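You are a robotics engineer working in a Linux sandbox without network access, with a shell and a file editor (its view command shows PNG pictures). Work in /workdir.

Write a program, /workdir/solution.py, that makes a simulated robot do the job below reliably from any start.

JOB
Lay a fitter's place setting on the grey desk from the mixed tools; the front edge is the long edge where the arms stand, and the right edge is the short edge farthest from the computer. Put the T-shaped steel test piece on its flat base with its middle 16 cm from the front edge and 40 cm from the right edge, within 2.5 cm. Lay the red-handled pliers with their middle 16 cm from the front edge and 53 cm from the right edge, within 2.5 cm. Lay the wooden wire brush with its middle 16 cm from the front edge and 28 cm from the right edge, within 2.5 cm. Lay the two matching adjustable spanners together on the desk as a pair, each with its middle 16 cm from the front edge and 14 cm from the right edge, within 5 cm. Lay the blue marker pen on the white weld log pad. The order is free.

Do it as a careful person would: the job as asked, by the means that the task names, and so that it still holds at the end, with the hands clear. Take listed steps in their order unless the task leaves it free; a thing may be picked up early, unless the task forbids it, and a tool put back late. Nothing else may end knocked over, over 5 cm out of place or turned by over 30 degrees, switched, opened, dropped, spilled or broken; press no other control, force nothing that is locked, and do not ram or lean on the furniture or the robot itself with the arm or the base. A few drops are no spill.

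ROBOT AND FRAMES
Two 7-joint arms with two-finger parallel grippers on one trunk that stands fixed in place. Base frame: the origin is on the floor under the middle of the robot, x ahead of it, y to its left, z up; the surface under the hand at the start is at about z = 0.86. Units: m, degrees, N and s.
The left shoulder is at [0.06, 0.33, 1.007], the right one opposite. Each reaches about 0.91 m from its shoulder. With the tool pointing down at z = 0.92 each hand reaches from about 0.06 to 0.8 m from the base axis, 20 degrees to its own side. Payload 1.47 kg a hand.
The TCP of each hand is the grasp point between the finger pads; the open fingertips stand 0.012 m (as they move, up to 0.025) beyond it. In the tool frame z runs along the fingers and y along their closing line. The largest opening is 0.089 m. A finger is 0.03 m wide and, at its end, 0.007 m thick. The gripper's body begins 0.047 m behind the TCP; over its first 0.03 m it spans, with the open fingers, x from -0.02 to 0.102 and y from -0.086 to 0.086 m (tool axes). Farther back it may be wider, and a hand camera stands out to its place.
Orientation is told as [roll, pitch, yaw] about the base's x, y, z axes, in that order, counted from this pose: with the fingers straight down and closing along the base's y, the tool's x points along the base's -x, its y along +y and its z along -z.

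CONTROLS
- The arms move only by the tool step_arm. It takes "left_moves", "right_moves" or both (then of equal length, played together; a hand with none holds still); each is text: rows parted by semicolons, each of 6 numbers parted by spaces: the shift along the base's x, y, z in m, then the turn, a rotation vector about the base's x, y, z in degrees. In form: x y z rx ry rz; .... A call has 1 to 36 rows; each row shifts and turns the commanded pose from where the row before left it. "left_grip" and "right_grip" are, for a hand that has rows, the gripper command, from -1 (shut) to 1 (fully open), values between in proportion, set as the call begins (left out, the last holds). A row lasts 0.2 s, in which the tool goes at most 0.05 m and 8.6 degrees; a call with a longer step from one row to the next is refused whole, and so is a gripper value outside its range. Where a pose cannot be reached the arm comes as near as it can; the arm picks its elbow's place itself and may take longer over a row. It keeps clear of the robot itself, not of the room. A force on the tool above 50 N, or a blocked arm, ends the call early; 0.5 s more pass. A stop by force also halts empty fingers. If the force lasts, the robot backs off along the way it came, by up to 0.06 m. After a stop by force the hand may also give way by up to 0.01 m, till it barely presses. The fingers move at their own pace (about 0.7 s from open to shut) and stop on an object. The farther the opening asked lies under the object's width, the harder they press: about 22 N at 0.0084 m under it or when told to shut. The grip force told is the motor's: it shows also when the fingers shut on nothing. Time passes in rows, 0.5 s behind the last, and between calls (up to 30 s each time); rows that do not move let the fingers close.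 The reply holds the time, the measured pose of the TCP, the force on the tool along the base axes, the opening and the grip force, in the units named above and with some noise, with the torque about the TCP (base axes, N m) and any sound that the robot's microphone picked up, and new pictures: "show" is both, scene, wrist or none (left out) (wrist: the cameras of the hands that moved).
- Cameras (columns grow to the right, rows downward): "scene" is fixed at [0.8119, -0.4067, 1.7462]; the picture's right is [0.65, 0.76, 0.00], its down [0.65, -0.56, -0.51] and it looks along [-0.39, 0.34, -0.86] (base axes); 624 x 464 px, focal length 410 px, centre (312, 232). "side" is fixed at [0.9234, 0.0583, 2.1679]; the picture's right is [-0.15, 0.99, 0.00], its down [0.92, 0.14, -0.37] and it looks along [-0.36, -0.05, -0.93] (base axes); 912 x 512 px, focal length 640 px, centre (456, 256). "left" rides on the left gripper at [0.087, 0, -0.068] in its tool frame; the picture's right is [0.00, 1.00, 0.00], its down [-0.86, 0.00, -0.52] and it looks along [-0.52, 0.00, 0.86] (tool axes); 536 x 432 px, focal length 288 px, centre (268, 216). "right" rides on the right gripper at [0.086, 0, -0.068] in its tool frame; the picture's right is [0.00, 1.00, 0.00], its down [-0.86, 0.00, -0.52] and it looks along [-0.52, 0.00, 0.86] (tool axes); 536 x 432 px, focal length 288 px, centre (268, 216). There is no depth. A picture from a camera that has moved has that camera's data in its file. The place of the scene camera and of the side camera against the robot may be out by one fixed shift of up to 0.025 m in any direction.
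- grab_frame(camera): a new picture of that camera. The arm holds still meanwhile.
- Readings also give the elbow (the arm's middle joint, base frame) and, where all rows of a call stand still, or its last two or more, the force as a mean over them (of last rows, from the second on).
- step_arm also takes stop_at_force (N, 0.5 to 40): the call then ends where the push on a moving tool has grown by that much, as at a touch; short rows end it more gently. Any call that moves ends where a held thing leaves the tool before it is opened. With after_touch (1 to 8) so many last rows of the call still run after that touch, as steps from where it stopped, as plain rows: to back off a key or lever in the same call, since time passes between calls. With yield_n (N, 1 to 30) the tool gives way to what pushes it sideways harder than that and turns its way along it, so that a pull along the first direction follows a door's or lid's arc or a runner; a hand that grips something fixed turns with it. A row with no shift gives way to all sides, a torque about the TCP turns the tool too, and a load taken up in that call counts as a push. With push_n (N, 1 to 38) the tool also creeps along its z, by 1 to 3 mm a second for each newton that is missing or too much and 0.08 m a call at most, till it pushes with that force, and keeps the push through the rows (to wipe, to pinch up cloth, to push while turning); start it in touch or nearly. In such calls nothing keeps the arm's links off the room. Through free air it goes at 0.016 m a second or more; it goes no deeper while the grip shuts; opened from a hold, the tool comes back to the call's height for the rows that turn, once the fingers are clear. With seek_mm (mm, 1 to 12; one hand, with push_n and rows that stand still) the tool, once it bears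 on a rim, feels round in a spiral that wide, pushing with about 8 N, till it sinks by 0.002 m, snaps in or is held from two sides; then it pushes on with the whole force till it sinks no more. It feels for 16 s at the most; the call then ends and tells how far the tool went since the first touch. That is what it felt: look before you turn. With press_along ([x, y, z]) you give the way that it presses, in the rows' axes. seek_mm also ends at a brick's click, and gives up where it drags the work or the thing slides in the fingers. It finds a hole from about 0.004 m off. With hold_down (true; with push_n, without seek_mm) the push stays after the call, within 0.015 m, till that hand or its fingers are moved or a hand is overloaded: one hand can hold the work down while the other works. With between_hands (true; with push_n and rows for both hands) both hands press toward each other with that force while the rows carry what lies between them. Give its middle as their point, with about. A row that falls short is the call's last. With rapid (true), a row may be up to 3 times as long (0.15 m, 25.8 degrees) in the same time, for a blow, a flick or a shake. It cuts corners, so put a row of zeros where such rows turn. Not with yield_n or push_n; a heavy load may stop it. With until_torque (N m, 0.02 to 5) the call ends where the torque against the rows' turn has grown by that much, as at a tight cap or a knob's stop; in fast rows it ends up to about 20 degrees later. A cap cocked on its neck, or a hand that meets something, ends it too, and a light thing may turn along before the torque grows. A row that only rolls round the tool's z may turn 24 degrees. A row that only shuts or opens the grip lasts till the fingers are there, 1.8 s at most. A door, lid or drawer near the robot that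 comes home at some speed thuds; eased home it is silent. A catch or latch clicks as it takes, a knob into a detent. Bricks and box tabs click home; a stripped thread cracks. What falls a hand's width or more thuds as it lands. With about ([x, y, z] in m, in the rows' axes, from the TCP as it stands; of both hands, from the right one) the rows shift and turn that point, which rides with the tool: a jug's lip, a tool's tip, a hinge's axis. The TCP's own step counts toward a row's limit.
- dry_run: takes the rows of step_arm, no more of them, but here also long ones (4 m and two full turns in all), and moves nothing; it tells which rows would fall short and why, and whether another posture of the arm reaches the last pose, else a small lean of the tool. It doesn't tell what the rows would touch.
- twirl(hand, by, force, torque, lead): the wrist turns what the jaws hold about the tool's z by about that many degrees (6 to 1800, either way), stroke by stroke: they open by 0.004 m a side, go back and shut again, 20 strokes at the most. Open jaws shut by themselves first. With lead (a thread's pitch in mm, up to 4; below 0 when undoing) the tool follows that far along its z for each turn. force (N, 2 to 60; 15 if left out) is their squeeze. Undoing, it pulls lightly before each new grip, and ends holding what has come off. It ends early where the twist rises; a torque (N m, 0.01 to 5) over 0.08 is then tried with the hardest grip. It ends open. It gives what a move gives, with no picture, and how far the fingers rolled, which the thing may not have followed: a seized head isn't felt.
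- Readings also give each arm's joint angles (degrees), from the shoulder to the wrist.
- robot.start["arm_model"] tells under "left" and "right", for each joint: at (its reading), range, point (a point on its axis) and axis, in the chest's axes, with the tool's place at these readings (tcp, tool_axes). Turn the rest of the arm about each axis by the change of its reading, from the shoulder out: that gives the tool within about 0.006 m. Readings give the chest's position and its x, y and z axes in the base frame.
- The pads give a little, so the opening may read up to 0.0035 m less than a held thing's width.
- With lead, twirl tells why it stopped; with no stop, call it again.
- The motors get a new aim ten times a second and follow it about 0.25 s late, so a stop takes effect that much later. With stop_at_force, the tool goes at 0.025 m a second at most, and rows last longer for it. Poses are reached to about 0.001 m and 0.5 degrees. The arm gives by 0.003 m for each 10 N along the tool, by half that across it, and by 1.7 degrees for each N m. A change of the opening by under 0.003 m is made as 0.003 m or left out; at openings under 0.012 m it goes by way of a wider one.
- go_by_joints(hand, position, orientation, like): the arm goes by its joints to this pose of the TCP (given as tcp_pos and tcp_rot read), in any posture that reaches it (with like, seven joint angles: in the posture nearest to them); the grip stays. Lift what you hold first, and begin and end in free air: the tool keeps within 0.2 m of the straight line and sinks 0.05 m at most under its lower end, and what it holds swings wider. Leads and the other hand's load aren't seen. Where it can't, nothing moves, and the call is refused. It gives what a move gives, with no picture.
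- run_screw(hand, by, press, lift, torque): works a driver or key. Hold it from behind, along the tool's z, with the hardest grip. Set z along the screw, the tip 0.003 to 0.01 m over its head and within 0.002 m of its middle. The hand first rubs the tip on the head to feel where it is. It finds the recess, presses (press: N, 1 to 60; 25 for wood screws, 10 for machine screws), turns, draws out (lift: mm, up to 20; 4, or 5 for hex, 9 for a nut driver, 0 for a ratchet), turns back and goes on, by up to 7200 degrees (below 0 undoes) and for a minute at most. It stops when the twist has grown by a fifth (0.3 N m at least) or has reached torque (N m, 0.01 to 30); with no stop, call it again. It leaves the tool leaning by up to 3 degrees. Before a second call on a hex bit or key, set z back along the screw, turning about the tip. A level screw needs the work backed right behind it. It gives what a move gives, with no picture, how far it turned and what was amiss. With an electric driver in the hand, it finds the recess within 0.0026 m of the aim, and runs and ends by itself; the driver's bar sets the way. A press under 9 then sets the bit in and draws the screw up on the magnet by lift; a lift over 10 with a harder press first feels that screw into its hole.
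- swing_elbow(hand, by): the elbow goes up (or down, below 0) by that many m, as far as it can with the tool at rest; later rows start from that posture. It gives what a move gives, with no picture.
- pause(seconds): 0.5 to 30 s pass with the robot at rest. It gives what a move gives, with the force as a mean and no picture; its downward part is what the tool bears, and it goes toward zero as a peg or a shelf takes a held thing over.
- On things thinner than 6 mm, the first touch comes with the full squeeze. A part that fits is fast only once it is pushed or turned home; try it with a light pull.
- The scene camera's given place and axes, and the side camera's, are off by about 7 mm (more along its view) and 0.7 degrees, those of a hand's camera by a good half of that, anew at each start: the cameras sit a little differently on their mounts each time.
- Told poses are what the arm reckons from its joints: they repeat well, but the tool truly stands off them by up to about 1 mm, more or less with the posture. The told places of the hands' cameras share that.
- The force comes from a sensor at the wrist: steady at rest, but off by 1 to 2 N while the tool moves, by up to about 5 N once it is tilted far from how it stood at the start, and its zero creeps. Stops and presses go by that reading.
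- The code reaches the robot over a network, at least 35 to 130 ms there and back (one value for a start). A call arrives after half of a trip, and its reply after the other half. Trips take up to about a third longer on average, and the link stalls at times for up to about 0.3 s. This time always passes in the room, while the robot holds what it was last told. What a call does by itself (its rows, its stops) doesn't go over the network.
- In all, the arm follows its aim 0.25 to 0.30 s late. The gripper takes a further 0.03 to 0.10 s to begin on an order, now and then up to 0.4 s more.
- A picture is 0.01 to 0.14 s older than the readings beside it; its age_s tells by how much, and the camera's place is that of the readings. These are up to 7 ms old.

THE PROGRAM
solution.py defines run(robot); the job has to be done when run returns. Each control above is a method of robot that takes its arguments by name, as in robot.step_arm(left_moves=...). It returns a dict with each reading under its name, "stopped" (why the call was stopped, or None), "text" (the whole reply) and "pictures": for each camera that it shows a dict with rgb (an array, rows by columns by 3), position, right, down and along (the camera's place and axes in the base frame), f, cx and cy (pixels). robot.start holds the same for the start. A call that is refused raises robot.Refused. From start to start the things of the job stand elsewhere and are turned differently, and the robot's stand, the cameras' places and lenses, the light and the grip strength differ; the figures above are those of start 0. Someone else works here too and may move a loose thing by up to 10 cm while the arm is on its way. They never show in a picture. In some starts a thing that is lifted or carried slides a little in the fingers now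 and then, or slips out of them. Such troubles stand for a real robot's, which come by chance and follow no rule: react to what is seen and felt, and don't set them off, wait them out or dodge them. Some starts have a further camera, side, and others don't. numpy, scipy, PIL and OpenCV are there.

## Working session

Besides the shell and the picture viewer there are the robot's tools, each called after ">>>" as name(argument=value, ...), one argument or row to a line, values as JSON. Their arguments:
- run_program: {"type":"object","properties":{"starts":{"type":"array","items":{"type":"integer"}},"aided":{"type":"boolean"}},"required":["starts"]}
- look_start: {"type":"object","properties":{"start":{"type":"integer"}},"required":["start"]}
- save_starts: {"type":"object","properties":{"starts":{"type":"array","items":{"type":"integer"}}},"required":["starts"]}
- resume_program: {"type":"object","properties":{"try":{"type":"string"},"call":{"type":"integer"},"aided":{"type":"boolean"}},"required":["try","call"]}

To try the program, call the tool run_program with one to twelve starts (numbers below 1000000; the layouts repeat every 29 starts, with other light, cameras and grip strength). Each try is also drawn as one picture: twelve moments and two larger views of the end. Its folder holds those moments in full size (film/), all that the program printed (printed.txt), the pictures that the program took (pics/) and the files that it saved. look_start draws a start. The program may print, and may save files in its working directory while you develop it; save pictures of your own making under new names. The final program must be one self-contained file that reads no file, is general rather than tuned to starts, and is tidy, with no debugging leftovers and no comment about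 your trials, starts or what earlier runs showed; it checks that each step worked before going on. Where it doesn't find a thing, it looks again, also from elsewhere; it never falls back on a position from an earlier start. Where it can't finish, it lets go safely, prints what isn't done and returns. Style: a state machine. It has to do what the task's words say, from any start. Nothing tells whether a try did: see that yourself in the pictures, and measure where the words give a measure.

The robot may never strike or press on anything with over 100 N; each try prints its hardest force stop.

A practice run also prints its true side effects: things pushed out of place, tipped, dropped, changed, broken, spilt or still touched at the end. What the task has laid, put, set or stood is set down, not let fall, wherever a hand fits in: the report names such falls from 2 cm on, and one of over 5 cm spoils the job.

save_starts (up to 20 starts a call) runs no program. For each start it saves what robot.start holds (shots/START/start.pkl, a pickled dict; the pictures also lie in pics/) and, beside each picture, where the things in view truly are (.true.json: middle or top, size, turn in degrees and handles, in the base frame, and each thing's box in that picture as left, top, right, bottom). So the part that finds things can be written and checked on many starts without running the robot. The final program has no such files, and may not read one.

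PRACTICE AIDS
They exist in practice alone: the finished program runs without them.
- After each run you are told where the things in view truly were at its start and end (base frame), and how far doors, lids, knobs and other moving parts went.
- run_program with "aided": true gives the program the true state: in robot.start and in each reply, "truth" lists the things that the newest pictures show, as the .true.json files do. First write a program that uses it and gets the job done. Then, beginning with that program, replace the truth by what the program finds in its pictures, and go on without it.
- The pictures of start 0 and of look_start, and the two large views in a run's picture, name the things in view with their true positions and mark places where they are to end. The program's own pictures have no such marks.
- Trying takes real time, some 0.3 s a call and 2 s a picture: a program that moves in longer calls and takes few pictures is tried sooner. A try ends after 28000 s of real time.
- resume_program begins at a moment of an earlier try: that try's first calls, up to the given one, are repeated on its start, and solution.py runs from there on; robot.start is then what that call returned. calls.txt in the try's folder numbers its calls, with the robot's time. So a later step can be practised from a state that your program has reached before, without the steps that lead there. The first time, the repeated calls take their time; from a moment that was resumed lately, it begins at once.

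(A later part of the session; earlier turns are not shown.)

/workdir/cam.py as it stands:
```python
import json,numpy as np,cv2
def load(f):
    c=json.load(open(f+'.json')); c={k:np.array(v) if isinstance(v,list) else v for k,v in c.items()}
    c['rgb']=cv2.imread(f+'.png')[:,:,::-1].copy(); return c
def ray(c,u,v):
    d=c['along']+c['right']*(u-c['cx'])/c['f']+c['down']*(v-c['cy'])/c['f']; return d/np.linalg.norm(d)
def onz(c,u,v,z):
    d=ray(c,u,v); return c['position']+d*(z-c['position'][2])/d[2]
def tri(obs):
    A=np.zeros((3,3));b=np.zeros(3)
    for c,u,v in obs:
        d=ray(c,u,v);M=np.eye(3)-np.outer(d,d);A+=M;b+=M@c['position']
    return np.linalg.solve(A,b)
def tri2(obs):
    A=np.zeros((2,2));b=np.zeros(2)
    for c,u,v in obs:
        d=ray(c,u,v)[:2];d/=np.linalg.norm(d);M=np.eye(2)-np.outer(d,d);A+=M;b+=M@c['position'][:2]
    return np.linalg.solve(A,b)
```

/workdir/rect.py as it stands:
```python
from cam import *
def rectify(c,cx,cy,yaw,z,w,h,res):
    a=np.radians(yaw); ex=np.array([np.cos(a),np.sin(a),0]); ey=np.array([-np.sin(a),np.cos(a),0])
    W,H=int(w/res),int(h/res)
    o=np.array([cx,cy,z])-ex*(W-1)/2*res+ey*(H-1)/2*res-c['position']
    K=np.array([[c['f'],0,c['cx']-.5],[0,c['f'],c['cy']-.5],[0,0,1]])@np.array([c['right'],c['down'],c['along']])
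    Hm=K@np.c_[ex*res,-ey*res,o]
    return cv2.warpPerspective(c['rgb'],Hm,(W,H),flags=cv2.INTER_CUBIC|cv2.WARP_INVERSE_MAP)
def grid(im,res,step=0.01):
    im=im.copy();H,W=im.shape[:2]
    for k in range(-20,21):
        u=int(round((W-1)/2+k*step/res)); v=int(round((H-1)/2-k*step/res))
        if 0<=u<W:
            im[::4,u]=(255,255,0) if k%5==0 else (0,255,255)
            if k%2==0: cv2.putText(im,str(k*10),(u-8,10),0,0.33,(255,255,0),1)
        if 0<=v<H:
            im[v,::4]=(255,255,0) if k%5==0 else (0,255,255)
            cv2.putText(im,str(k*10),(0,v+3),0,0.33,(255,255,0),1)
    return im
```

>>> run_program(
  starts=[1,2,3,4,5,6,7,8,9,10,11,12],
  aided=true,
)

```text
start 1: the program ran to its end; ended at 10 s after 3 calls; force stops 0; side effects: none; picture: runs/006_start1/film.png
truly, at the start (base frame, m): steel test piece middle [0.513, -0.026, 0.882], turned 90.0 degrees; grey desk top top [0.54, -0.15, 0.86], turned 0.0 degrees; pliers middle [0.599, 0.134, 0.868], turned 0.0 degrees; wire brush middle [0.705, -0.359, 0.88], turned 0.0 degrees; adjustable spanner middle [0.796, -0.238, 0.868], turned -169.0 degrees; adjustable spanner middle [0.749, 0.006, 0.868], turned -170.0 degrees; marker pen middle [0.248, 0.292, 0.869], turned -111.0 degrees; weld log pad middle [0.701, 0.285, 0.866], turned 8.0 degrees
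truly, at the end (base frame, m): steel test piece middle [0.513, -0.026, 0.882], turned 90.0 degrees; grey desk top top [0.54, -0.15, 0.86], turned 0.0 degrees; pliers middle [0.599, 0.134, 0.868], turned 0.0 degrees; wire brush middle [0.705, -0.359, 0.88], turned 0.0 degrees; adjustable spanner middle [0.796, -0.238, 0.868], turned -169.0 degrees; adjustable spanner middle [0.749, 0.006, 0.868], turned -170.0 degrees; marker pen middle [0.248, 0.292, 0.869], turned -111.0 degrees; weld log pad middle [0.701, 0.285, 0.866], turned 8.0 degrees
truly, parts that move: desk drawer slides from 0 (shut) to 85 (open) mm: 0 at the start, 0 to 0 on the way, 0 at the end

start 2: the program ran to its end; ended at 10 s after 3 calls; force stops 0; side effects: none; picture: runs/006_start2/film.png
truly, at the start (base frame, m): steel test piece middle [0.51, -0.009, 0.882], turned 90.0 degrees; grey desk top top [0.54, -0.1, 0.86], turned 0.0 degrees; pliers middle [0.523, 0.092, 0.868], turned 0.0 degrees; wire brush middle [0.581, -0.271, 0.88], turned 0.0 degrees; adjustable spanner middle [0.77, -0.239, 0.868], turned 90.0 degrees; adjustable spanner middle [0.736, -0.014, 0.868], turned 8.0 degrees; marker pen middle [0.388, 0.342, 0.869], turned -102.0 degrees; weld log pad middle [0.581, 0.342, 0.866], turned -99.0 degrees; spanner middle [0.68, -0.09, 0.864], turned 0.0 degrees
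truly, at the end (base frame, m): steel test piece middle [0.51, -0.009, 0.882], turned 90.0 degrees; grey desk top top [0.54, -0.1, 0.86], turned 0.0 degrees; pliers middle [0.523, 0.092, 0.868], turned 0.0 degrees; wire brush middle [0.581, -0.271, 0.88], turned 0.0 degrees; adjustable spanner middle [0.77, -0.239, 0.868], turned 90.0 degrees; adjustable spanner middle [0.736, -0.014, 0.868], turned 8.0 degrees; marker pen middle [0.388, 0.342, 0.869], turned -102.0 degrees; weld log pad middle [0.581, 0.342, 0.866], turned -99.0 degrees
truly, parts that move: desk drawer slides from 0 (shut) to 85 (open) mm: 0 at the start, 0 to 0 on the way, 0 at the end

start 3: the program ran to its end; ended at 10 s after 3 calls; force stops 0; side effects: none; picture: runs/006_start3/film.png
truly, at the start (base frame, m): steel test piece middle [0.727, 0.118, 0.882], turned 90.0 degrees; grey desk top top [0.59, -0.15, 0.86], turned 0.0 degrees; pliers middle [0.523, 0.055, 0.868], turned 0.0 degrees; wire brush middle [0.655, -0.281, 0.88], turned 0.0 degrees; adjustable spanner middle [0.756, -0.22, 0.868], turned 0.0 degrees; adjustable spanner middle [0.739, -0.009, 0.868], turned 12.0 degrees; marker pen middle [0.465, 0.26, 0.869], turned 21.0 degrees; weld log pad middle [0.706, 0.285, 0.866], turned 8.0 degrees
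truly, at the end (base frame, m): steel test piece middle [0.727, 0.118, 0.882], turned 90.0 degrees; grey desk top top [0.59, -0.15, 0.86], turned 0.0 degrees; pliers middle [0.523, 0.055, 0.868], turned 0.0 degrees; wire brush middle [0.655, -0.281, 0.88], turned 0.0 degrees; adjustable spanner middle [0.756, -0.22, 0.868], turned 0.0 degrees; adjustable spanner middle [0.739, -0.009, 0.868], turned 12.0 degrees; marker pen middle [0.465, 0.26, 0.869], turned 21.0 degrees; weld log pad middle [0.706, 0.285, 0.866], turned 8.0 degrees
truly, parts that move: desk drawer slides from 0 (shut) to 85 (open) mm: 0 at the start, 0 to 0 on the way, 0 at the end

start 4: the program ran to its end; ended at 11 s after 3 calls; force stops 0; side effects: none; picture: runs/006_start4/film.png
truly, at the start (base frame, m): steel test piece middle [0.572, -0.069, 0.882], turned 90.0 degrees; grey desk top top [0.64, -0.1, 0.86], turned 0.0 degrees; pliers middle [0.488, 0.23, 0.868], turned 0.0 degrees; wire brush middle [0.837, -0.343, 0.88], turned 0.0 degrees; adjustable spanner middle [0.83, -0.208, 0.868], turned 151.0 degrees; adjustable spanner middle [0.796, 0.081, 0.868], turned -167.0 degrees; marker pen middle [0.518, 0.371, 0.869], turned 84.0 degrees; weld log pad middle [0.738, 0.3, 0.866], turned -6.0 degrees
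truly, at the end (base frame, m): steel test piece middle [0.572, -0.069, 0.882], turned 90.0 degrees; grey desk top top [0.64, -0.1, 0.86], turned 0.0 degrees; pliers middle [0.488, 0.23, 0.868], turned 0.0 degrees; wire brush middle [0.837, -0.343, 0.88], turned 0.0 degrees; adjustable spanner middle [0.83, -0.208, 0.868], turned 151.0 degrees; adjustable spanner middle [0.796, 0.081, 0.868], turned -167.0 degrees; marker pen middle [0.518, 0.371, 0.869], turned 84.0 degrees; weld log pad middle [0.738, 0.3, 0.866], turned -6.0 degrees

start 5: the program ran to its end; ended at 11 s after 3 calls; force stops 0; side effects: none; picture: runs/006_start5/film.png
truly, at the start (base frame, m): steel test piece middle [0.481, 0.115, 0.882], turned 90.0 degrees; grey desk top top [0.54, -0.1, 0.86], turned 0.0 degrees; pliers middle [0.387, 0.297, 0.868], turned 0.0 degrees; wire brush middle [0.762, -0.289, 0.88], turned 0.0 degrees; adjustable spanner middle [0.718, -0.191, 0.868], turned -7.0 degrees; adjustable spanner middle [0.667, -0.008, 0.868], turned -15.0 degrees; marker pen middle [0.272, 0.376, 0.869], turned 163.0 degrees; weld log pad middle [0.709, 0.334, 0.866], turned -46.0 degrees; spanner middle [0.68, -0.116, 0.864], turned 0.0 degrees
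truly, at the end (base frame, m): steel test piece middle [0.481, 0.115, 0.882], turned 90.0 degrees; grey desk top top [0.54, -0.1, 0.86], turned 0.0 degrees; pliers middle [0.387, 0.297, 0.868], turned 0.0 degrees; wire brush middle [0.762, -0.289, 0.88], turned 0.0 degrees; adjustable spanner middle [0.718, -0.191, 0.868], turned -7.0 degrees; adjustable spanner middle [0.667, -0.008, 0.868], turned -15.0 degrees; marker pen middle [0.272, 0.376, 0.869], turned 163.0 degrees; weld log pad middle [0.709, 0.334, 0.866], turned -46.0 degrees
truly, parts that move: desk drawer slides from 0 (shut) to 85 (open) mm: 0 at the start, 0 to 0 on the way, 0 at the end

start 6: the program ran to its end; ended at 11 s after 3 calls; force stops 0; side effects: none; picture: runs/006_start6/film.png
truly, at the start (base frame, m): steel test piece middle [0.427, -0.028, 0.882], turned 90.0 degrees; grey desk top top [0.54, -0.15, 0.86], turned 0.0 degrees; pliers middle [0.296, 0.068, 0.868], turned 0.0 degrees; wire brush middle [0.575, -0.415, 0.88], turned 0.0 degrees; adjustable spanner middle [0.741, -0.32, 0.868], turned 162.0 degrees; adjustable spanner middle [0.776, -0.016, 0.868], turned -146.0 degrees; marker pen middle [0.333, 0.253, 0.869], turned 80.0 degrees; weld log pad middle [0.607, 0.271, 0.866], turned 166.0 degrees; spanner middle [0.68, -0.159, 0.864], turned 0.0 degrees
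truly, at the end (base frame, m): steel test piece middle [0.427, -0.028, 0.882], turned 90.0 degrees; grey desk top top [0.54, -0.15, 0.86], turned 0.0 degrees; pliers middle [0.296, 0.068, 0.868], turned 0.0 degrees; wire brush middle [0.575, -0.415, 0.88], turned 0.0 degrees; adjustable spanner middle [0.741, -0.32, 0.868], turned 162.0 degrees; adjustable spanner middle [0.776, -0.016, 0.868], turned -146.0 degrees; marker pen middle [0.333, 0.253, 0.869], turned 80.0 degrees; weld log pad middle [0.607, 0.271, 0.866], turned 166.0 degrees
truly, parts that move: desk drawer slides from 0 (shut) to 85 (open) mm: 0 at the start, 0 to 0 on the way, 0 at the end

start 7: the program ran to its end; ended at 11 s after 3 calls; force stops 0; side effects: none; picture: runs/006_start7/film.png
truly, at the start (base frame, m): steel test piece middle [0.651, 0.075, 0.882], turned 90.0 degrees; grey desk top top [0.59, -0.15, 0.86], turned 0.0 degrees; pliers middle [0.373, 0.26, 0.868], turned 0.0 degrees; wire brush middle [0.773, -0.392, 0.88], turned 0.0 degrees; adjustable spanner middle [0.725, -0.294, 0.868], turned 12.0 degrees; adjustable spanner middle [0.799, -0.051, 0.868], turned 179.0 degrees; marker pen middle [0.505, 0.296, 0.869], turned 104.0 degrees; weld log pad middle [0.764, 0.278, 0.866], turned 90.0 degrees
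truly, at the end (base frame, m): steel test piece middle [0.651, 0.075, 0.882], turned 90.0 degrees; grey desk top top [0.59, -0.15, 0.86], turned 0.0 degrees; pliers middle [0.373, 0.26, 0.868], turned 0.0 degrees; wire brush middle [0.773, -0.392, 0.88], turned 0.0 degrees; adjustable spanner middle [0.725, -0.294, 0.868], turned 12.0 degrees; adjustable spanner middle [0.799, -0.051, 0.868], turned 179.0 degrees; marker pen middle [0.505, 0.296, 0.869], turned 104.0 degrees; weld log pad middle [0.764, 0.278, 0.866], turned 90.0 degrees
truly, parts that move: desk drawer slides from 0 (shut) to 85 (open) mm: 0 at the start, 0 to 0 on the way, 0 at the end

start 8: the program ran to its end; ended at 9 s after 3 calls; force stops 0; side effects: none; picture: runs/006_start8/film.png
truly, at the start (base frame, m): steel test piece middle [0.46, 0.042, 0.882], turned 90.0 degrees; grey desk top top [0.59, -0.2, 0.86], turned 0.0 degrees; pliers middle [0.541, 0.141, 0.868], turned 0.0 degrees; wire brush middle [0.645, -0.378, 0.88], turned 0.0 degrees; adjustable spanner middle [0.717, -0.276, 0.868], turned -22.0 degrees; adjustable spanner middle [0.805, -0.038, 0.868], turned 173.0 degrees; marker pen middle [0.496, 0.275, 0.869], turned 162.0 degrees; weld log pad middle [0.776, 0.218, 0.866], turned -30.0 degrees
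truly, at the end (base frame, m): steel test piece middle [0.46, 0.042, 0.882], turned 90.0 degrees; grey desk top top [0.59, -0.2, 0.86], turned 0.0 degrees; pliers middle [0.541, 0.141, 0.868], turned 0.0 degrees; wire brush middle [0.645, -0.378, 0.88], turned 0.0 degrees; adjustable spanner middle [0.717, -0.276, 0.868], turned -22.0 degrees; adjustable spanner middle [0.805, -0.038, 0.868], turned 173.0 degrees; marker pen middle [0.496, 0.275, 0.869], turned 162.0 degrees; weld log pad middle [0.776, 0.218, 0.866], turned -30.0 degrees
truly, parts that move: desk drawer slides from 0 (shut) to 85 (open) mm: 0 at the start, 0 to 0 on the way, 0 at the end

start 9: the program ran to its end; ended at 11 s after 3 calls; force stops 0; side effects: none; picture: runs/006_start9/film.png
truly, at the start (base frame, m): steel test piece middle [0.45, 0.017, 0.882], turned 90.0 degrees; grey desk top top [0.54, -0.2, 0.86], turned 0.0 degrees; pliers middle [0.508, 0.301, 0.868], turned 0.0 degrees; wire brush middle [0.558, -0.341, 0.88], turned 0.0 degrees; adjustable spanner middle [0.824, -0.308, 0.868], turned 101.0 degrees; adjustable spanner middle [0.761, -0.068, 0.868], turned -11.0 degrees; marker pen middle [0.297, 0.274, 0.869], turned -163.0 degrees; weld log pad middle [0.754, 0.234, 0.866], turned -105.0 degrees; spanner middle [0.759, -0.165, 0.864], turned 0.0 degrees
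truly, at the end (base frame, m): steel test piece middle [0.45, 0.017, 0.882], turned 90.0 degrees; grey desk top top [0.54, -0.2, 0.86], turned 0.0 degrees; pliers middle [0.508, 0.301, 0.868], turned 0.0 degrees; wire brush middle [0.558, -0.341, 0.88], turned 0.0 degrees; adjustable spanner middle [0.824, -0.308, 0.868], turned 101.0 degrees; adjustable spanner middle [0.761, -0.068, 0.868], turned -11.0 degrees; marker pen middle [0.297, 0.274, 0.869], turned -163.0 degrees; weld log pad middle [0.754, 0.234, 0.866], turned -105.0 degrees
truly, parts that move: desk drawer slides from 0 (shut) to 85 (open) mm: 0 at the start, 0 to 0 on the way, 0 at the end

start 10: the program ran to its end; ended at 11 s after 3 calls; force stops 0; side effects: none; picture: runs/006_start10/film.png
truly, at the start (base frame, m): steel test piece middle [0.345, 0.095, 0.882], turned 90.0 degrees; grey desk top top [0.54, -0.1, 0.86], turned 0.0 degrees; pliers middle [0.325, 0.194, 0.868], turned 0.0 degrees; wire brush middle [0.554, -0.258, 0.88], turned 0.0 degrees; adjustable spanner middle [0.635, -0.143, 0.868], turned 0.0 degrees; adjustable spanner middle [0.644, 0.042, 0.868], turned -164.0 degrees; marker pen middle [0.253, 0.359, 0.869], turned 36.0 degrees; weld log pad middle [0.78, 0.368, 0.866], turned 180.0 degrees; spanner middle [0.644, -0.065, 0.864], turned 0.0 degrees
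truly, at the end (base frame, m): steel test piece middle [0.345, 0.095, 0.882], turned 90.0 degrees; grey desk top top [0.54, -0.1, 0.86], turned 0.0 degrees; pliers middle [0.325, 0.194, 0.868], turned 0.0 degrees; wire brush middle [0.554, -0.258, 0.88], turned 0.0 degrees; adjustable spanner middle [0.635, -0.143, 0.868], turned 0.0 degrees; adjustable spanner middle [0.644, 0.042, 0.868], turned -164.0 degrees; marker pen middle [0.253, 0.359, 0.869], turned 36.0 degrees; weld log pad middle [0.78, 0.368, 0.866], turned 180.0 degrees
truly, parts that move: desk drawer slides from 0 (shut) to 85 (open) mm: 0 at the start, 0 to 0 on the way, 0 at the end

start 11: the program ran to its end; ended at 11 s after 3 calls; force stops 0; side effects: none; picture: runs/006_start11/film.png
truly, at the start (base frame, m): steel test piece middle [0.67, 0.036, 0.882], turned 90.0 degrees; grey desk top top [0.59, -0.2, 0.86], turned 0.0 degrees; pliers middle [0.49, 0.003, 0.868], turned 0.0 degrees; wire brush middle [0.563, -0.438, 0.88], turned 0.0 degrees; adjustable spanner middle [0.793, -0.27, 0.868], turned 179.0 degrees; adjustable spanner middle [0.7, -0.087, 0.868], turned 0.0 degrees; marker pen middle [0.437, 0.27, 0.869], turned -143.0 degrees; weld log pad middle [0.684, 0.236, 0.866], turned 139.0 degrees
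truly, at the end (base frame, m): steel test piece middle [0.67, 0.036, 0.882], turned 90.0 degrees; grey desk top top [0.59, -0.2, 0.86], turned 0.0 degrees; pliers middle [0.49, 0.003, 0.868], turned 0.0 degrees; wire brush middle [0.563, -0.438, 0.88], turned 0.0 degrees; adjustable spanner middle [0.793, -0.27, 0.868], turned 179.0 degrees; adjustable spanner middle [0.7, -0.087, 0.868], turned 0.0 degrees; marker pen middle [0.437, 0.27, 0.869], turned -143.0 degrees; weld log pad middle [0.684, 0.236, 0.866], turned 139.0 degrees
truly, parts that move: desk drawer slides from 0 (shut) to 85 (open) mm: 0 at the start, 0 to 0 on the way, 0 at the end

start 12: the program ran to its end; ended at 11 s after 3 calls; force stops 0; side effects: none; picture: runs/006_start12/film.png
truly, at the start (base frame, m): steel test piece middle [0.598, 0.057, 0.882], turned 90.0 degrees; grey desk top top [0.59, -0.15, 0.86], turned 0.0 degrees; pliers middle [0.336, 0.153, 0.868], turned 0.0 degrees; wire brush middle [0.699, -0.385, 0.88], turned 0.0 degrees; adjustable spanner middle [0.739, -0.265, 0.868], turned -18.0 degrees; adjustable spanner middle [0.723, -0.02, 0.868], turned 78.0 degrees; marker pen middle [0.357, 0.301, 0.869], turned -69.0 degrees; weld log pad middle [0.733, 0.263, 0.866], turned 78.0 degrees
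truly, at the end (base frame, m): steel test piece middle [0.598, 0.057, 0.882], turned 90.0 degrees; grey desk top top [0.59, -0.15, 0.86], turned 0.0 degrees; pliers middle [0.336, 0.153, 0.868], turned 0.0 degrees; wire brush middle [0.699, -0.385, 0.88], turned 0.0 degrees; adjustable spanner middle [0.739, -0.265, 0.868], turned -18.0 degrees; adjustable spanner middle [0.723, -0.02, 0.868], turned 78.0 degrees; marker pen middle [0.357, 0.301, 0.869], turned -69.0 degrees; weld log pad middle [0.733, 0.263, 0.866], turned 78.0 degrees
truly, parts that move: desk drawer slides from 0 (shut) to 85 (open) mm: 0 at the start, 0 to 0 on the way, 0 at the end
```

```bash
cd /workdir; cat > dataset.py <<'E'
import pickle,glob,numpy as np
def runs():
    out={}
    for s in range(1,13):
        out[s]=pickle.load(open(f'runs/006_start{s}/data.pkl','rb'))
    return out
E
python3 - <<'E'
from dataset import *
import cv2
from scipy.spatial.transform import Rotation as Rot
D=runs()
ims=[]
for s,h in [(2,'right'),(7,'left')]:
    V=[v for v in D[s]['views'] if v['hand']==h]
    im=np.median([v['pic']['rgb'] for v in V],axis=0).astype(np.float32)
    im=(255*(im/255)**0.6).astype(np.uint8)
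    c=cv2.resize(im[240:432,0:220],None,fx=3,fy=3,interpolation=cv2.INTER_CUBIC)
    for u in range(0,220,20): c[::6,u*3]=(255,255,0); cv2.putText(c,str(u),(u*3,10),0,0.35,(255,255,0))
    for v in range(240,432,20): c[(v-240)*3,::6]=(255,255,0); cv2.putText(c,str(v),(0,(v-240)*3+10),0,0.35,(255,255,0))
    ims.append(c)
    v=V[0]; R=Rot.from_euler('xyz',v['rot'],degrees=True).as_matrix()@np.diag([-1.,1,-1])
    print(R.T@(v['pic']['position']-v['pos']),R.T@v['pic']['along'],v['w'])
cv2.imwrite('v/a.png',np.hstack(ims)[:,:,::-1])
E
```

```text
[ 0.08669917 -0.00055132 -0.0673    ] [-5.16400784e-01  1.28893893e-06  8.56300000e-01] 0.089
[ 8.65000428e-02  6.80604162e-05 -6.81999851e-02] [-0.51619991 -0.00099376  0.85639957] 0.0887
```

View /workdir/v/a.png

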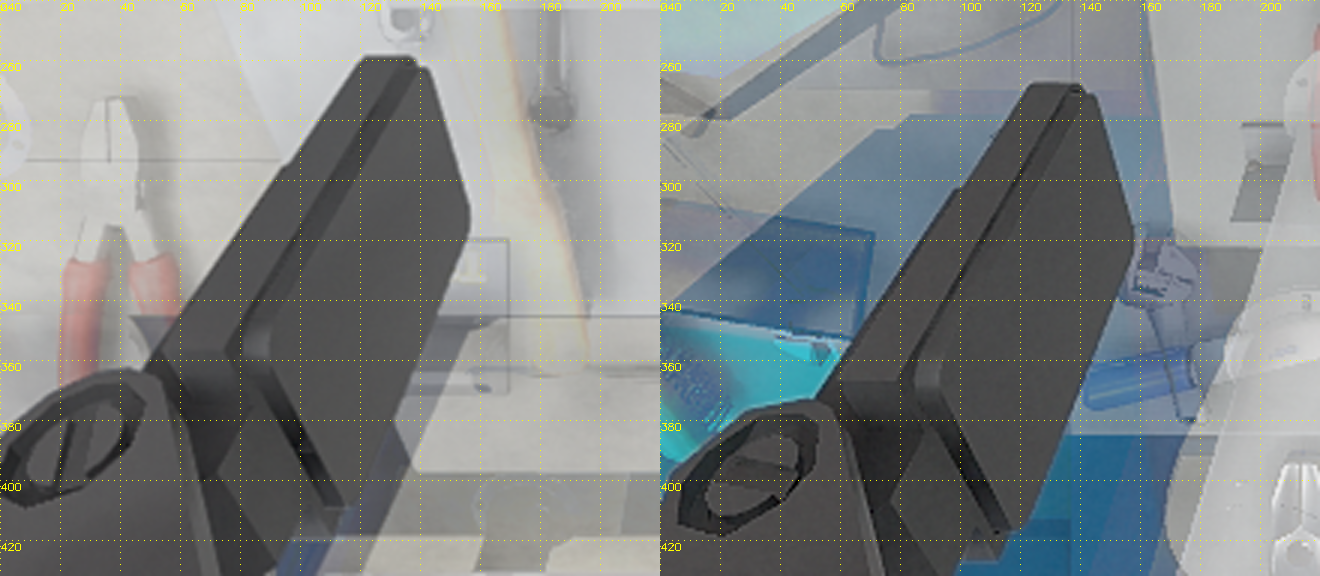

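```bash
cd /workdir; cat > fingerfit.py <<'E'
import pickle,numpy as np,cv2
from scipy.spatial.transform import Rotation as Rot
from scipy.optimize import least_squares
from scipy.ndimage import map_coordinates
R0=np.diag([-1.,1,-1])
pics=[]
for s in range(40):
    st=pickle.load(open(f'shots/{s}/start.pkl','rb'))
    for h in('left','right'):
        p=st['pictures'][h]; R=Rot.from_euler('xyz',st[h+'_tcp_rot'],degrees=True).as_matrix()@R0
        pics.append(dict(L=p['rgb'].astype(np.float32).mean(2),pos=R.T@(p['position']-st[h+'_tcp_pos']),ax=np.array([p['right'],p['down'],p['along']])@R,f=p['f'],w=st[h+'_grip_width']))
print(np.mean([p['pos'] for p in pics],0),np.std([p['pos'] for p in pics],0),np.mean([p['ax'] for p in pics],0),np.std([p['ax'] for p in pics],0).max(),np.std([p['w'] for p in pics]))
# segments (x, y beyond the pad, z) mm
segs=np.array([[[16,9.0,-5],[16,9.0,10.5]],[[16,8.0,12],[16,3,12]],[[12,0,11.5],[-11,0,11.5]],[[-15,0,7],[-15,0,-12]]],float)
t=np.linspace(0,1,10)[:,None]
def model(segs):
    P=np.concatenate([a+(b-a)*t for a,b in segs]);T=np.concatenate([np.tile(b-a,(10,1)) for a,b in segs])
    P=P+[0,44.5,0]
    return np.r_[P*[1,-1,1],P]/1000,np.r_[T*[1,-1,1],-T]/1000
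def proj(p,P,c):
    q=(P-p['pos'])@p['ax'].T-c[:3]
    q=Rot.from_rotvec([0,0,c[3]]).apply(q)
    return q[:,:2]/q[:,2:]*p['f']+[267.5,215.5]
def normals(p,P,T,c):
    uv=proj(p,P,c); d=proj(p,P+T*0.01,c)-uv; d/=np.linalg.norm(d,axis=1)[:,None]
    return uv,np.c_[d[:,1],-d[:,0]]
def fit(p,P,T):
    c=np.zeros(4)
    for rng in(14,8,4,3,3):
        uv,n=normals(p,P,T,c); k=np.arange(-rng,rng+.01,0.25)
        S=uv[:,None]+n[:,None]*k[None,:,None]
        f=lambda S:map_coordinates(cv2.GaussianBlur(p['L'],(0,0),0.8),[S[...,1],S[...,0]],order=1)
        a,b=f(S+n[:,None]*.7),f(S-n[:,None]*.7)
        g=(a-b)*(f(S-n[:,None]*3)<60)
        j=g.argmax(1); tgt=S[np.arange(len(j)),j]; w=np.minimum(1,g.max(1)/10)
        r=least_squares(lambda c:w*((proj(p,P,c)-tgt)*n).sum(1),c,loss='soft_l1',f_scale=.5,x_scale=.001); c=r.x
    return c,((tgt-proj(p,P,c))*n).sum(1),w
if __name__=='__main__':
  for it in range(4):
    P,T=model(segs)
    F=[fit(p,P,T) for p in pics]
    C=np.array([f[0] for f in F]); res=np.array([f[1] for f in F])
    print('shift mean',np.round(C.mean(0)*1000,2),'sd',np.round(C.std(0)*1000,2),'max',np.round(abs(C).max(0)*1000,1))
    m=np.median(res,0).reshape(2,4,10).mean(0); print(np.round(m[:,[0,4,9]],2).tolist())
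    # move the model so that residuals and the mean shift vanish
    cm=C.mean(0); cm[3]=0; p=dict(pics[0]); p['pos']=np.mean([q['pos'] for q in pics],0); p['ax']=np.mean([q['ax'] for q in pics],0)
    uv,n=normals(p,P,T,cm); tgt=uv+n*np.median(res,0)[:,None]
    def err(x):
        P2,T2=model(segs+x.reshape(segs.shape)); return np.r_[((proj(p,P2,np.zeros(4))-tgt)*n).sum(1),x*0.3]
    segs=segs+least_squares(err,np.zeros(segs.size)).x.reshape(segs.shape)
    print(np.round(segs,1).tolist())
E
python3 fingerfit.py
```

```text
[ 8.65774403e-02  3.85801672e-05 -6.81004464e-02] [0.00047513 0.00053091 0.00056085] [[ 4.51618996e-05  1.00000084e+00  9.60364775e-06]
 [-8.55895530e-01  4.94035862e-05 -5.17157478e-01]
 [-5.17161614e-01  1.66403111e-05  8.55895804e-01]] 0.0010747314908369518 8.231038816577219e-05
shift mean [-0.01 -2.06  0.36  0.12] sd [2.22 2.69 4.44 6.64] max [ 6.3  9.1 12.7 39.7]
[[0.0, -2.12, -1.99], [-0.35, 0.25, 0.23], [-0.24, -0.26, -0.5], [-2.39, -2.49, -2.45]]
[[[15.2, 7.9, -5.1], [14.9, 7.6, 10.6]], [[14.5, 8.0, 10.6], [14.5, 3.0, 10.7]], [[12.0, 0.7, 11.1], [-11.0, 0.7, 11.1]], [[-14.9, 0.3, 7.0], [-14.9, 0.2, -12.0]]]
shift mean [-0.05 -0.09  0.06  1.39] sd [2.2  2.71 4.4  8.04] max [ 6.4  7.1 11.1 39.3]
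[[-0.72, -0.18, -0.99], [-0.26, 0.14, -0.0], [-0.5, -0.01, 0.0], [-0.0, -0.22, -0.25]]
[[[15.1, 7.8, -5.1], [14.9, 7.6, 10.6]], [[14.4, 8.0, 10.6], [14.5, 3.0, 10.6]], [[12.0, 0.8, 11.1], [-11.0, 0.7, 11.1]], [[-14.9, 0.3, 7.0], [-14.9, 0.3, -12.0]]]
shift mean [-0.03  0.01  0.02  1.32] sd [2.22 2.7  4.41 7.52] max [ 6.4  7.  11.3 31.9]
[[-0.25, 0.02, -1.26], [-0.48, 0.01, -0.01], [-0.36, 0.0, -0.01], [0.0, 0.0, 0.0]]
[[[15.1, 7.8, -5.1], [14.9, 7.6, 10.6]], [[14.4, 8.0, 10.5], [14.5, 3.0, 10.6]], [[12.0, 0.8, 11.1], [-11.0, 0.7, 11.1]], [[-14.9, 0.3, 7.0], [-14.9, 0.3, -12.0]]]
shift mean [-0.03  0.01 -0.    1.27] sd [2.22 2.71 4.41 7.3 ] max [ 6.4  7.  11.4 31.1]
[[-0.25, 0.12, -1.25], [-0.26, 0.01, -0.24], [-0.26, 0.0, -0.02], [0.0, 0.0, 0.01]]
[[[15.1, 7.8, -5.1], [14.9, 7.6, 10.6]], [[14.4, 8.0, 10.6], [14.5, 3.0, 10.6]], [[12.0, 0.8, 11.1], [-11.0, 0.7, 11.1]], [[-14.9, 0.3, 7.0], [-14.9, 0.3, -12.0]]]
```

```bash
cd /workdir; mkdir -p src; cat > src/a_base.py <<'E'
"""Lay a fitter's place setting on the grey desk.

The hand cameras find the desk and the tools by their outlines and colours. A state machine then
takes one tool after another to its place and looks again after every step.
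Lengths are in metres, angles in degrees, and everything is told in the base frame.
"""
import itertools
from dataclasses import dataclass, field

import cv2
import numpy as np
from scipy.spatial.transform import Rotation

DESK_Z = 0.86
DESK_DEPTH, DESK_WIDTH = 0.68, 0.82
HANDS = ("left", "right")
SIDE = {"left": 1, "right": -1}
FULLY_OPEN = 0.089


# ---------------------------------------------------------------------------------------------
# Geometry. A flat pose is (x, y, yaw); a hand pose is (x, y, z, roll, pitch, yaw).

def wrap(angle, period=360):
    return (angle + period / 2) % period - period / 2


def rotation(roll_pitch_yaw):
    return Rotation.from_euler("xyz", roll_pitch_yaw, degrees=True).as_matrix()


def tool_axes(roll_pitch_yaw):
    """The tool's x, y and z axes as columns."""
    return rotation(roll_pitch_yaw) * [-1, 1, -1]


def to_base(poses, points):
    """Points (m, 2) of a thing's own frame, for flat poses (..., 3); gives (..., m, 2)."""
    poses, points = np.asarray(poses, float)[..., None, :], np.atleast_2d(points)
    cos, sin = np.cos(np.radians(poses[..., 2])), np.sin(np.radians(poses[..., 2]))
    return np.stack([poses[..., 0] + cos * points[:, 0] - sin * points[:, 1],
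                     poses[..., 1] + sin * points[:, 0] + cos * points[:, 1]], -1)


def to_own(pose, points):
    """Base points (..., 2) in the frame of a flat pose."""
    return (np.asarray(points) - pose[:2]) @ rotation([0, 0, pose[2]])[:2, :2]


def at_height(points, z):
    return np.concatenate([points, np.full(points.shape[:-1] + (1,), z)], -1)


def lattice(*axes):
    """All combinations of the values along each axis, one to a row."""
    return np.stack(np.meshgrid(*axes, indexing="ij"), -1).reshape(-1, len(axes))


def climb(score, start, step, rounds):
    """The best parameters near start, by ever finer lattices; score(rows, scale) rates rows."""
    best = np.array(start, float)
    around = lattice(*[np.arange(-2, 3)] * len(best)) * step
    for scale in 0.5 ** np.arange(rounds):
        trials = best + around * scale
        best = trials[np.argmax(score(trials, scale))]
    return best
E
cat > src/b_view.py <<'E'


# ---------------------------------------------------------------------------------------------
# Hand cameras

# Straight pieces of an open finger's silhouette: tool x, y beyond the pad, z (mm).
FINGER_SILHOUETTE = [((15.1, 7.8, -5), (14.9, 7.6, 8)), ((14.5, 7.5, 10.6), (14.5, 3, 10.6)),
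                     ((10, 0.7, 11.1), (-11, 0.7, 11.1)), ((-14.9, 0.3, 7), (-14.9, 0.3, -12))]

# Logarithms of red over green and of blue over green, taken against the grey of the desk.
COLOURS = {"red": lambda r, b: (r - 0.35) / 0.2,
           "wood": lambda r, b: np.minimum((r - 0.08) / 0.08, (-b - 0.08) / 0.08),
           "blue": lambda r, b: (b - r - 0.3) / 0.2,
           "grey": lambda r, b: (0.3 - np.abs(r - b)) / 0.1}


def tip_length(opening):
    """How far the fingertips stand beyond the TCP: they swing on links."""
    return 0.025 - 0.059 + np.sqrt(0.059 ** 2 - (opening / 2 - 0.0075) ** 2)


def lookup(image, pixels):
    """Bilinear values of an image at pixels (..., m, 2); zero outside it."""
    flat = pixels.reshape(-1, pixels.shape[-2], 2).astype(np.float32)
    values = cv2.remap(image, flat, None, cv2.INTER_LINEAR, borderMode=cv2.BORDER_CONSTANT)
    return values.reshape(pixels.shape[:-1] + (-1,))


class Shot:
    """A picture of a hand camera with the state of that hand."""

    def __init__(self, reply, hand):
        picture = reply["pictures"][hand]
        self.hand = hand
        self.rgb = np.asarray(picture["rgb"], np.float32)
        self.position = np.array(picture["position"], float)
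        self.axes = np.array([picture[axis] for axis in ("right", "down", "along")], float)
        self.focal = picture["f"]
        self.centre = np.array([picture["cx"], picture["cy"]]) - 0.5
        self.tcp = np.array(reply[hand + "_tcp_pos"], float)
        self.tool = tool_axes(reply[hand + "_tcp_rot"])
        self.opening = reply[hand + "_grip_width"]

    def in_camera(self, points):
        return (points - self.position) @ self.axes.T

    def pixels(self, in_camera):
        return in_camera[..., :2] / np.maximum(in_camera[..., 2:], 0.01) * self.focal + self.centre

    def finger_points(self, points, side):
        """Base points of a finger, given as tool x, y beyond its pad and z."""
        points = (points + [0, self.opening / 2, 0]) * [1, side, 1]
        return self.tcp + points @ self.tool.T


class Mount:
    """How a hand camera truly sits and tints, measured on its pictures of the open fingers."""

    def __init__(self, shots):
        grey = np.mean([shot.rgb.mean(2) for shot in shots], 0)
        shot = shots[0]
        ends = np.array(FINGER_SILHOUETTE) / 1000
        points = np.linspace(ends[:, 0], ends[:, 1], 10, axis=1)
        points = shot.in_camera(np.array([shot.finger_points(points, side) for side in (-1, 1)]))
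        along = np.gradient(shot.pixels(points), axis=2) * np.array([1, -1])[:, None, None, None]
        outward = (along[..., ::-1] * [1, -1]).reshape(-1, 2)
        outward /= np.linalg.norm(outward, axis=1, keepdims=True)
        points = points.reshape(-1, 3)

        def contrast(trials, scale):
            moved = points - trials[:, None, :3]
            moved[..., :2] += np.radians(trials[:, None, 3:]) * moved[..., 1::-1] * [-1, 1]
            pixels, width = shot.pixels(moved), max(0.7, 6 * scale)
            soft = cv2.GaussianBlur(grey, (0, 0), width)
            step = lookup(soft, pixels + width * outward) - lookup(soft, pixels - width * outward)
            return step.mean((1, 2))

        fit = climb(contrast, np.zeros(4), [0.003, 0.003, 0.005, 0.6], 7)
        self.shift, self.twist = fit[:3], fit[3]
        above_fingers = np.concatenate([shot.rgb[:250:5, ::5].reshape(-1, 3) for shot in shots])
        bright = above_fingers[above_fingers.sum(1) > np.median(above_fingers.sum(1))]
        self.tint = np.median(bright / bright.mean(1, keepdims=True), 0)


class View:
    """A shot made ready for matching: corrected camera, and layers of edges and colours."""

    def __init__(self, shot, mount):
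        self.shot = shot
        shot.position = shot.position + mount.shift @ shot.axes
        shot.axes = rotation([0, 0, mount.twist]) @ shot.axes
        rgb = shot.rgb / mount.tint + 10
        light = np.log(rgb.mean(2))
        logs = np.log(cv2.GaussianBlur(rgb, (0, 0), 0.8))
        red, blue = logs[..., 0] - logs[..., 1], logs[..., 2] - logs[..., 1]
        self.seen = self.beside_fingers()
        self.layers = {name: np.clip(rule(red, blue), 0, 1) for name, rule in COLOURS.items()}
        self.layers["edge"], self.layers["busy"] = self.edges([light, red, blue])
        self.layers["light"] = light - np.median(light[self.seen > 0])

    def beside_fingers(self):
        shot = self.shot
        tip = tip_length(shot.opening)
        hull = np.r_[lattice([-0.018, 0.018], [-0.002, 0.011], [tip + 0.002, tip - 0.03]),
                     lattice([-0.018, 0.02], [-0.012, 0.035], [tip - 0.05])]
        seen = np.zeros(shot.rgb.shape[:2], np.float32)
        seen[3:-30, 3:-3] = 1
        for side in (-1, 1):
            pixels = shot.pixels(shot.in_camera(shot.finger_points(hull, side)))
            cv2.fillConvexPoly(seen, cv2.convexHull(pixels.round().astype(np.int32)), 0)
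        return cv2.erode(seen, np.ones((5, 5), np.uint8))

    def edges(self, channels):
        """Each pixel's edge as (cos, sin) of twice its normal's angle on a level plane."""
        shot, tensor = self.shot, 0
        for channel in channels:
            sharp = cv2.GaussianBlur(channel, (0, 0), 0.9) - cv2.GaussianBlur(channel, (0, 0), 5)
            down, right = np.gradient(sharp)
            tensor = tensor + (right + 1j * down) ** 2
        power, normal = np.abs(tensor), np.angle(tensor) / 2
        floor = max(0.012 ** 2, 6 * np.median(power[self.seen > 0]))
        rows, columns = np.indices(power.shape)
        across = np.stack([np.cos(normal), np.sin(normal)], -1)
        offset = (np.stack([columns, rows], -1) - shot.centre) / shot.focal
        plane = np.dstack([across, -(across * offset).sum(-1)]) @ shot.axes
        angle = 2 * np.arctan2(plane[..., 1], plane[..., 0])
        edge = np.dstack([np.cos(angle), np.sin(angle)]) * (power / (power + floor))[..., None]
        return edge.astype(np.float32), (power / (power + 16 * floor)).astype(np.float32)


def blend(views, layer, points):
    """A layer's values at base points (..., m, 3), near views counting most, and what is seen."""
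    total = weights = 0
    for view in views:
        in_camera = view.shot.in_camera(points)
        pixels = view.shot.pixels(in_camera)
        distance = np.linalg.norm(in_camera, axis=-1, keepdims=True)
        weight = lookup(view.seen, pixels) * (in_camera[..., 2:] > 0.02) / distance ** 4
        total, weights = total + weight * lookup(view.layers[layer], pixels), weights + weight
    return total / (weights + 1e-6), weights[..., 0] > 1e-3
E
cat > build.sh <<'E'
#!/bin/bash
cd /workdir; cat src/*.py > ${1:-sol.py}
E
chmod +x build.sh; ./build.sh; cat >> dataset.py <<'E'
def shot(v):
    import sol
    h=v['hand']
    return sol.Shot({'pictures':{h:v['pic']},h+'_tcp_pos':v['pos'],h+'_tcp_rot':v['rot'],h+'_grip_width':v['w']},h)
def views(d,tags=('start','survey')):
    import sol
    S=[shot(v) for v in d['views'] if v['tag'] in tags]
    M={h:sol.Mount([s for s in S if s.hand==h]) for h in sol.HANDS}
    return [sol.View(s,M[s.hand]) for s in S],M
E
cat > t_mean.py <<'E'
from dataset import *
import sol,cv2,time
from rect import grid
D=runs(); r=0.0004
ys,xs=np.arange(0.045,-0.045,-r),np.arange(-0.15,0.15,r)
P=np.stack(np.meshgrid(xs,ys),-1)
Z={'adjustable spanner':0.870,'marker pen':0.869,'pliers':0.869,'wire brush':0.895,'steel test piece':0.866}
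acc={k:[] for k in Z}; 
for s,d in D.items():
    t=time.time(); V,M=views(d)
    print(s,[(np.round(m.shift*1000,1).tolist(),round(m.twist,2),np.round(m.tint,2).tolist()) for m in M.values()],round(time.time()-t,1))
    for v in V: v.layers['rgb']=(v.shot.rgb/M[v.shot.hand].tint/np.median(v.shot.rgb[:250])*128).astype(np.float32)
    for t in d['things']:
        if t['name'] in Z:
            pose=np.r_[t['centre'][:2],t['yaw']]
            if t['name']=='pliers': pose[1]+=0.008
            pts=sol.at_height(sol.to_base(pose,P.reshape(-1,2)).reshape(P.shape),Z[t['name']])
            acc[t['name']].append(sol.blend(V,'rgb',pts)[0])
ims=[grid(np.clip(np.mean(a,0),0,255).astype(np.uint8),r) for a in acc.values()]
ims.append(grid(np.clip(acc['adjustable spanner'][3],0,255).astype(np.uint8),r))
cv2.imwrite('v/a.png',np.hstack([np.vstack(ims[:3]),np.vstack(ims[3:])])[:,:,::-1])
E
python3 t_mean.py
```

```text
1 [([3.3, -0.3, 8.6], np.float64(-0.11), [1.0199999809265137, 1.0199999809265137, 0.9599999785423279]), ([-0.7, -1.6, 4.4], np.float64(0.24), [1.0499999523162842, 1.0099999904632568, 0.9399999976158142])] 0.6
2 [([-1.8, 4.4, -5.8], np.float64(-0.24), [0.9599999785423279, 1.0, 1.0299999713897705]), ([1.5, 6.0, -1.1], np.float64(0.13), [0.9800000190734863, 1.0, 1.0099999904632568])] 0.6
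3 [([6.4, 0.7, 3.8], np.float64(0.17), [1.0099999904632568, 0.9900000095367432, 1.0099999904632568]), ([1.0, -1.4, -4.9], np.float64(0.11), [1.0199999809265137, 0.9900000095367432, 0.9900000095367432])] 0.5
4 [([-1.8, 0.3, 1.4], np.float64(0.02), [0.9599999785423279, 1.0099999904632568, 1.0299999713897705]), ([4.5, -1.2, -4.0], np.float64(-0.36), [0.9399999976158142, 1.0199999809265137, 1.0399999618530273])] 0.5
5 [([4.0, 4.4, 2.7], np.float64(-0.21), [0.9800000190734863, 1.0099999904632568, 1.0099999904632568]), ([0.0, -2.3, 0.5], np.float64(0.17), [0.9800000190734863, 1.0, 1.0099999904632568])] 0.5
6 [([0.3, -2.6, 1.0], np.float64(-0.13), [1.0099999904632568, 1.0, 0.9900000095367432]), ([2.3, -3.7, -3.0], np.float64(0.27), [1.0199999809265137, 1.0, 0.9900000095367432])] 0.5
7 [([0.8, 1.5, -2.1], np.float64(0.62), [0.9900000095367432, 1.0099999904632568, 1.0]), ([-1.2, 2.7, -6.6], np.float64(-0.17), [0.9399999976158142, 1.0199999809265137, 1.0499999523162842])] 0.4
8 [([-2.9, -3.9, -2.7], np.float64(-0.19), [1.0199999809265137, 1.0, 0.9800000190734863]), ([-1.3, -1.4, -0.4], np.float64(-0.17), [0.9700000286102295, 1.0099999904632568, 1.0199999809265137])] 0.4
9 [([2.7, 3.9, 1.3], np.float64(0.42), [0.9399999976158142, 1.0099999904632568, 1.0399999618530273]), ([1.3, 1.4, -3.0], np.float64(-0.25), [1.0, 1.0, 1.0])] 0.4
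10 [([1.0, -2.7, -4.5], np.float64(0.58), [1.0099999904632568, 1.0099999904632568, 0.9800000190734863]), ([-0.6, -3.7, 3.0], np.float64(-0.32), [1.0499999523162842, 1.0, 0.949999988079071])] 0.5
11 [([0.3, -2.4, -4.4], np.float64(-0.2), [1.0199999809265137, 1.0, 0.9800000190734863]), ([-0.1, -1.5, 3.2], np.float64(-0.99), [1.0, 1.0, 1.0])] 0.4
12 [([3.0, -2.3, 1.3], np.float64(0.0), [0.9300000071525574, 1.0099999904632568, 1.059999942779541]), ([-1.2, 0.1, 4.5], np.float64(-0.17), [1.0199999809265137, 1.0, 0.9800000190734863])] 0.4
```

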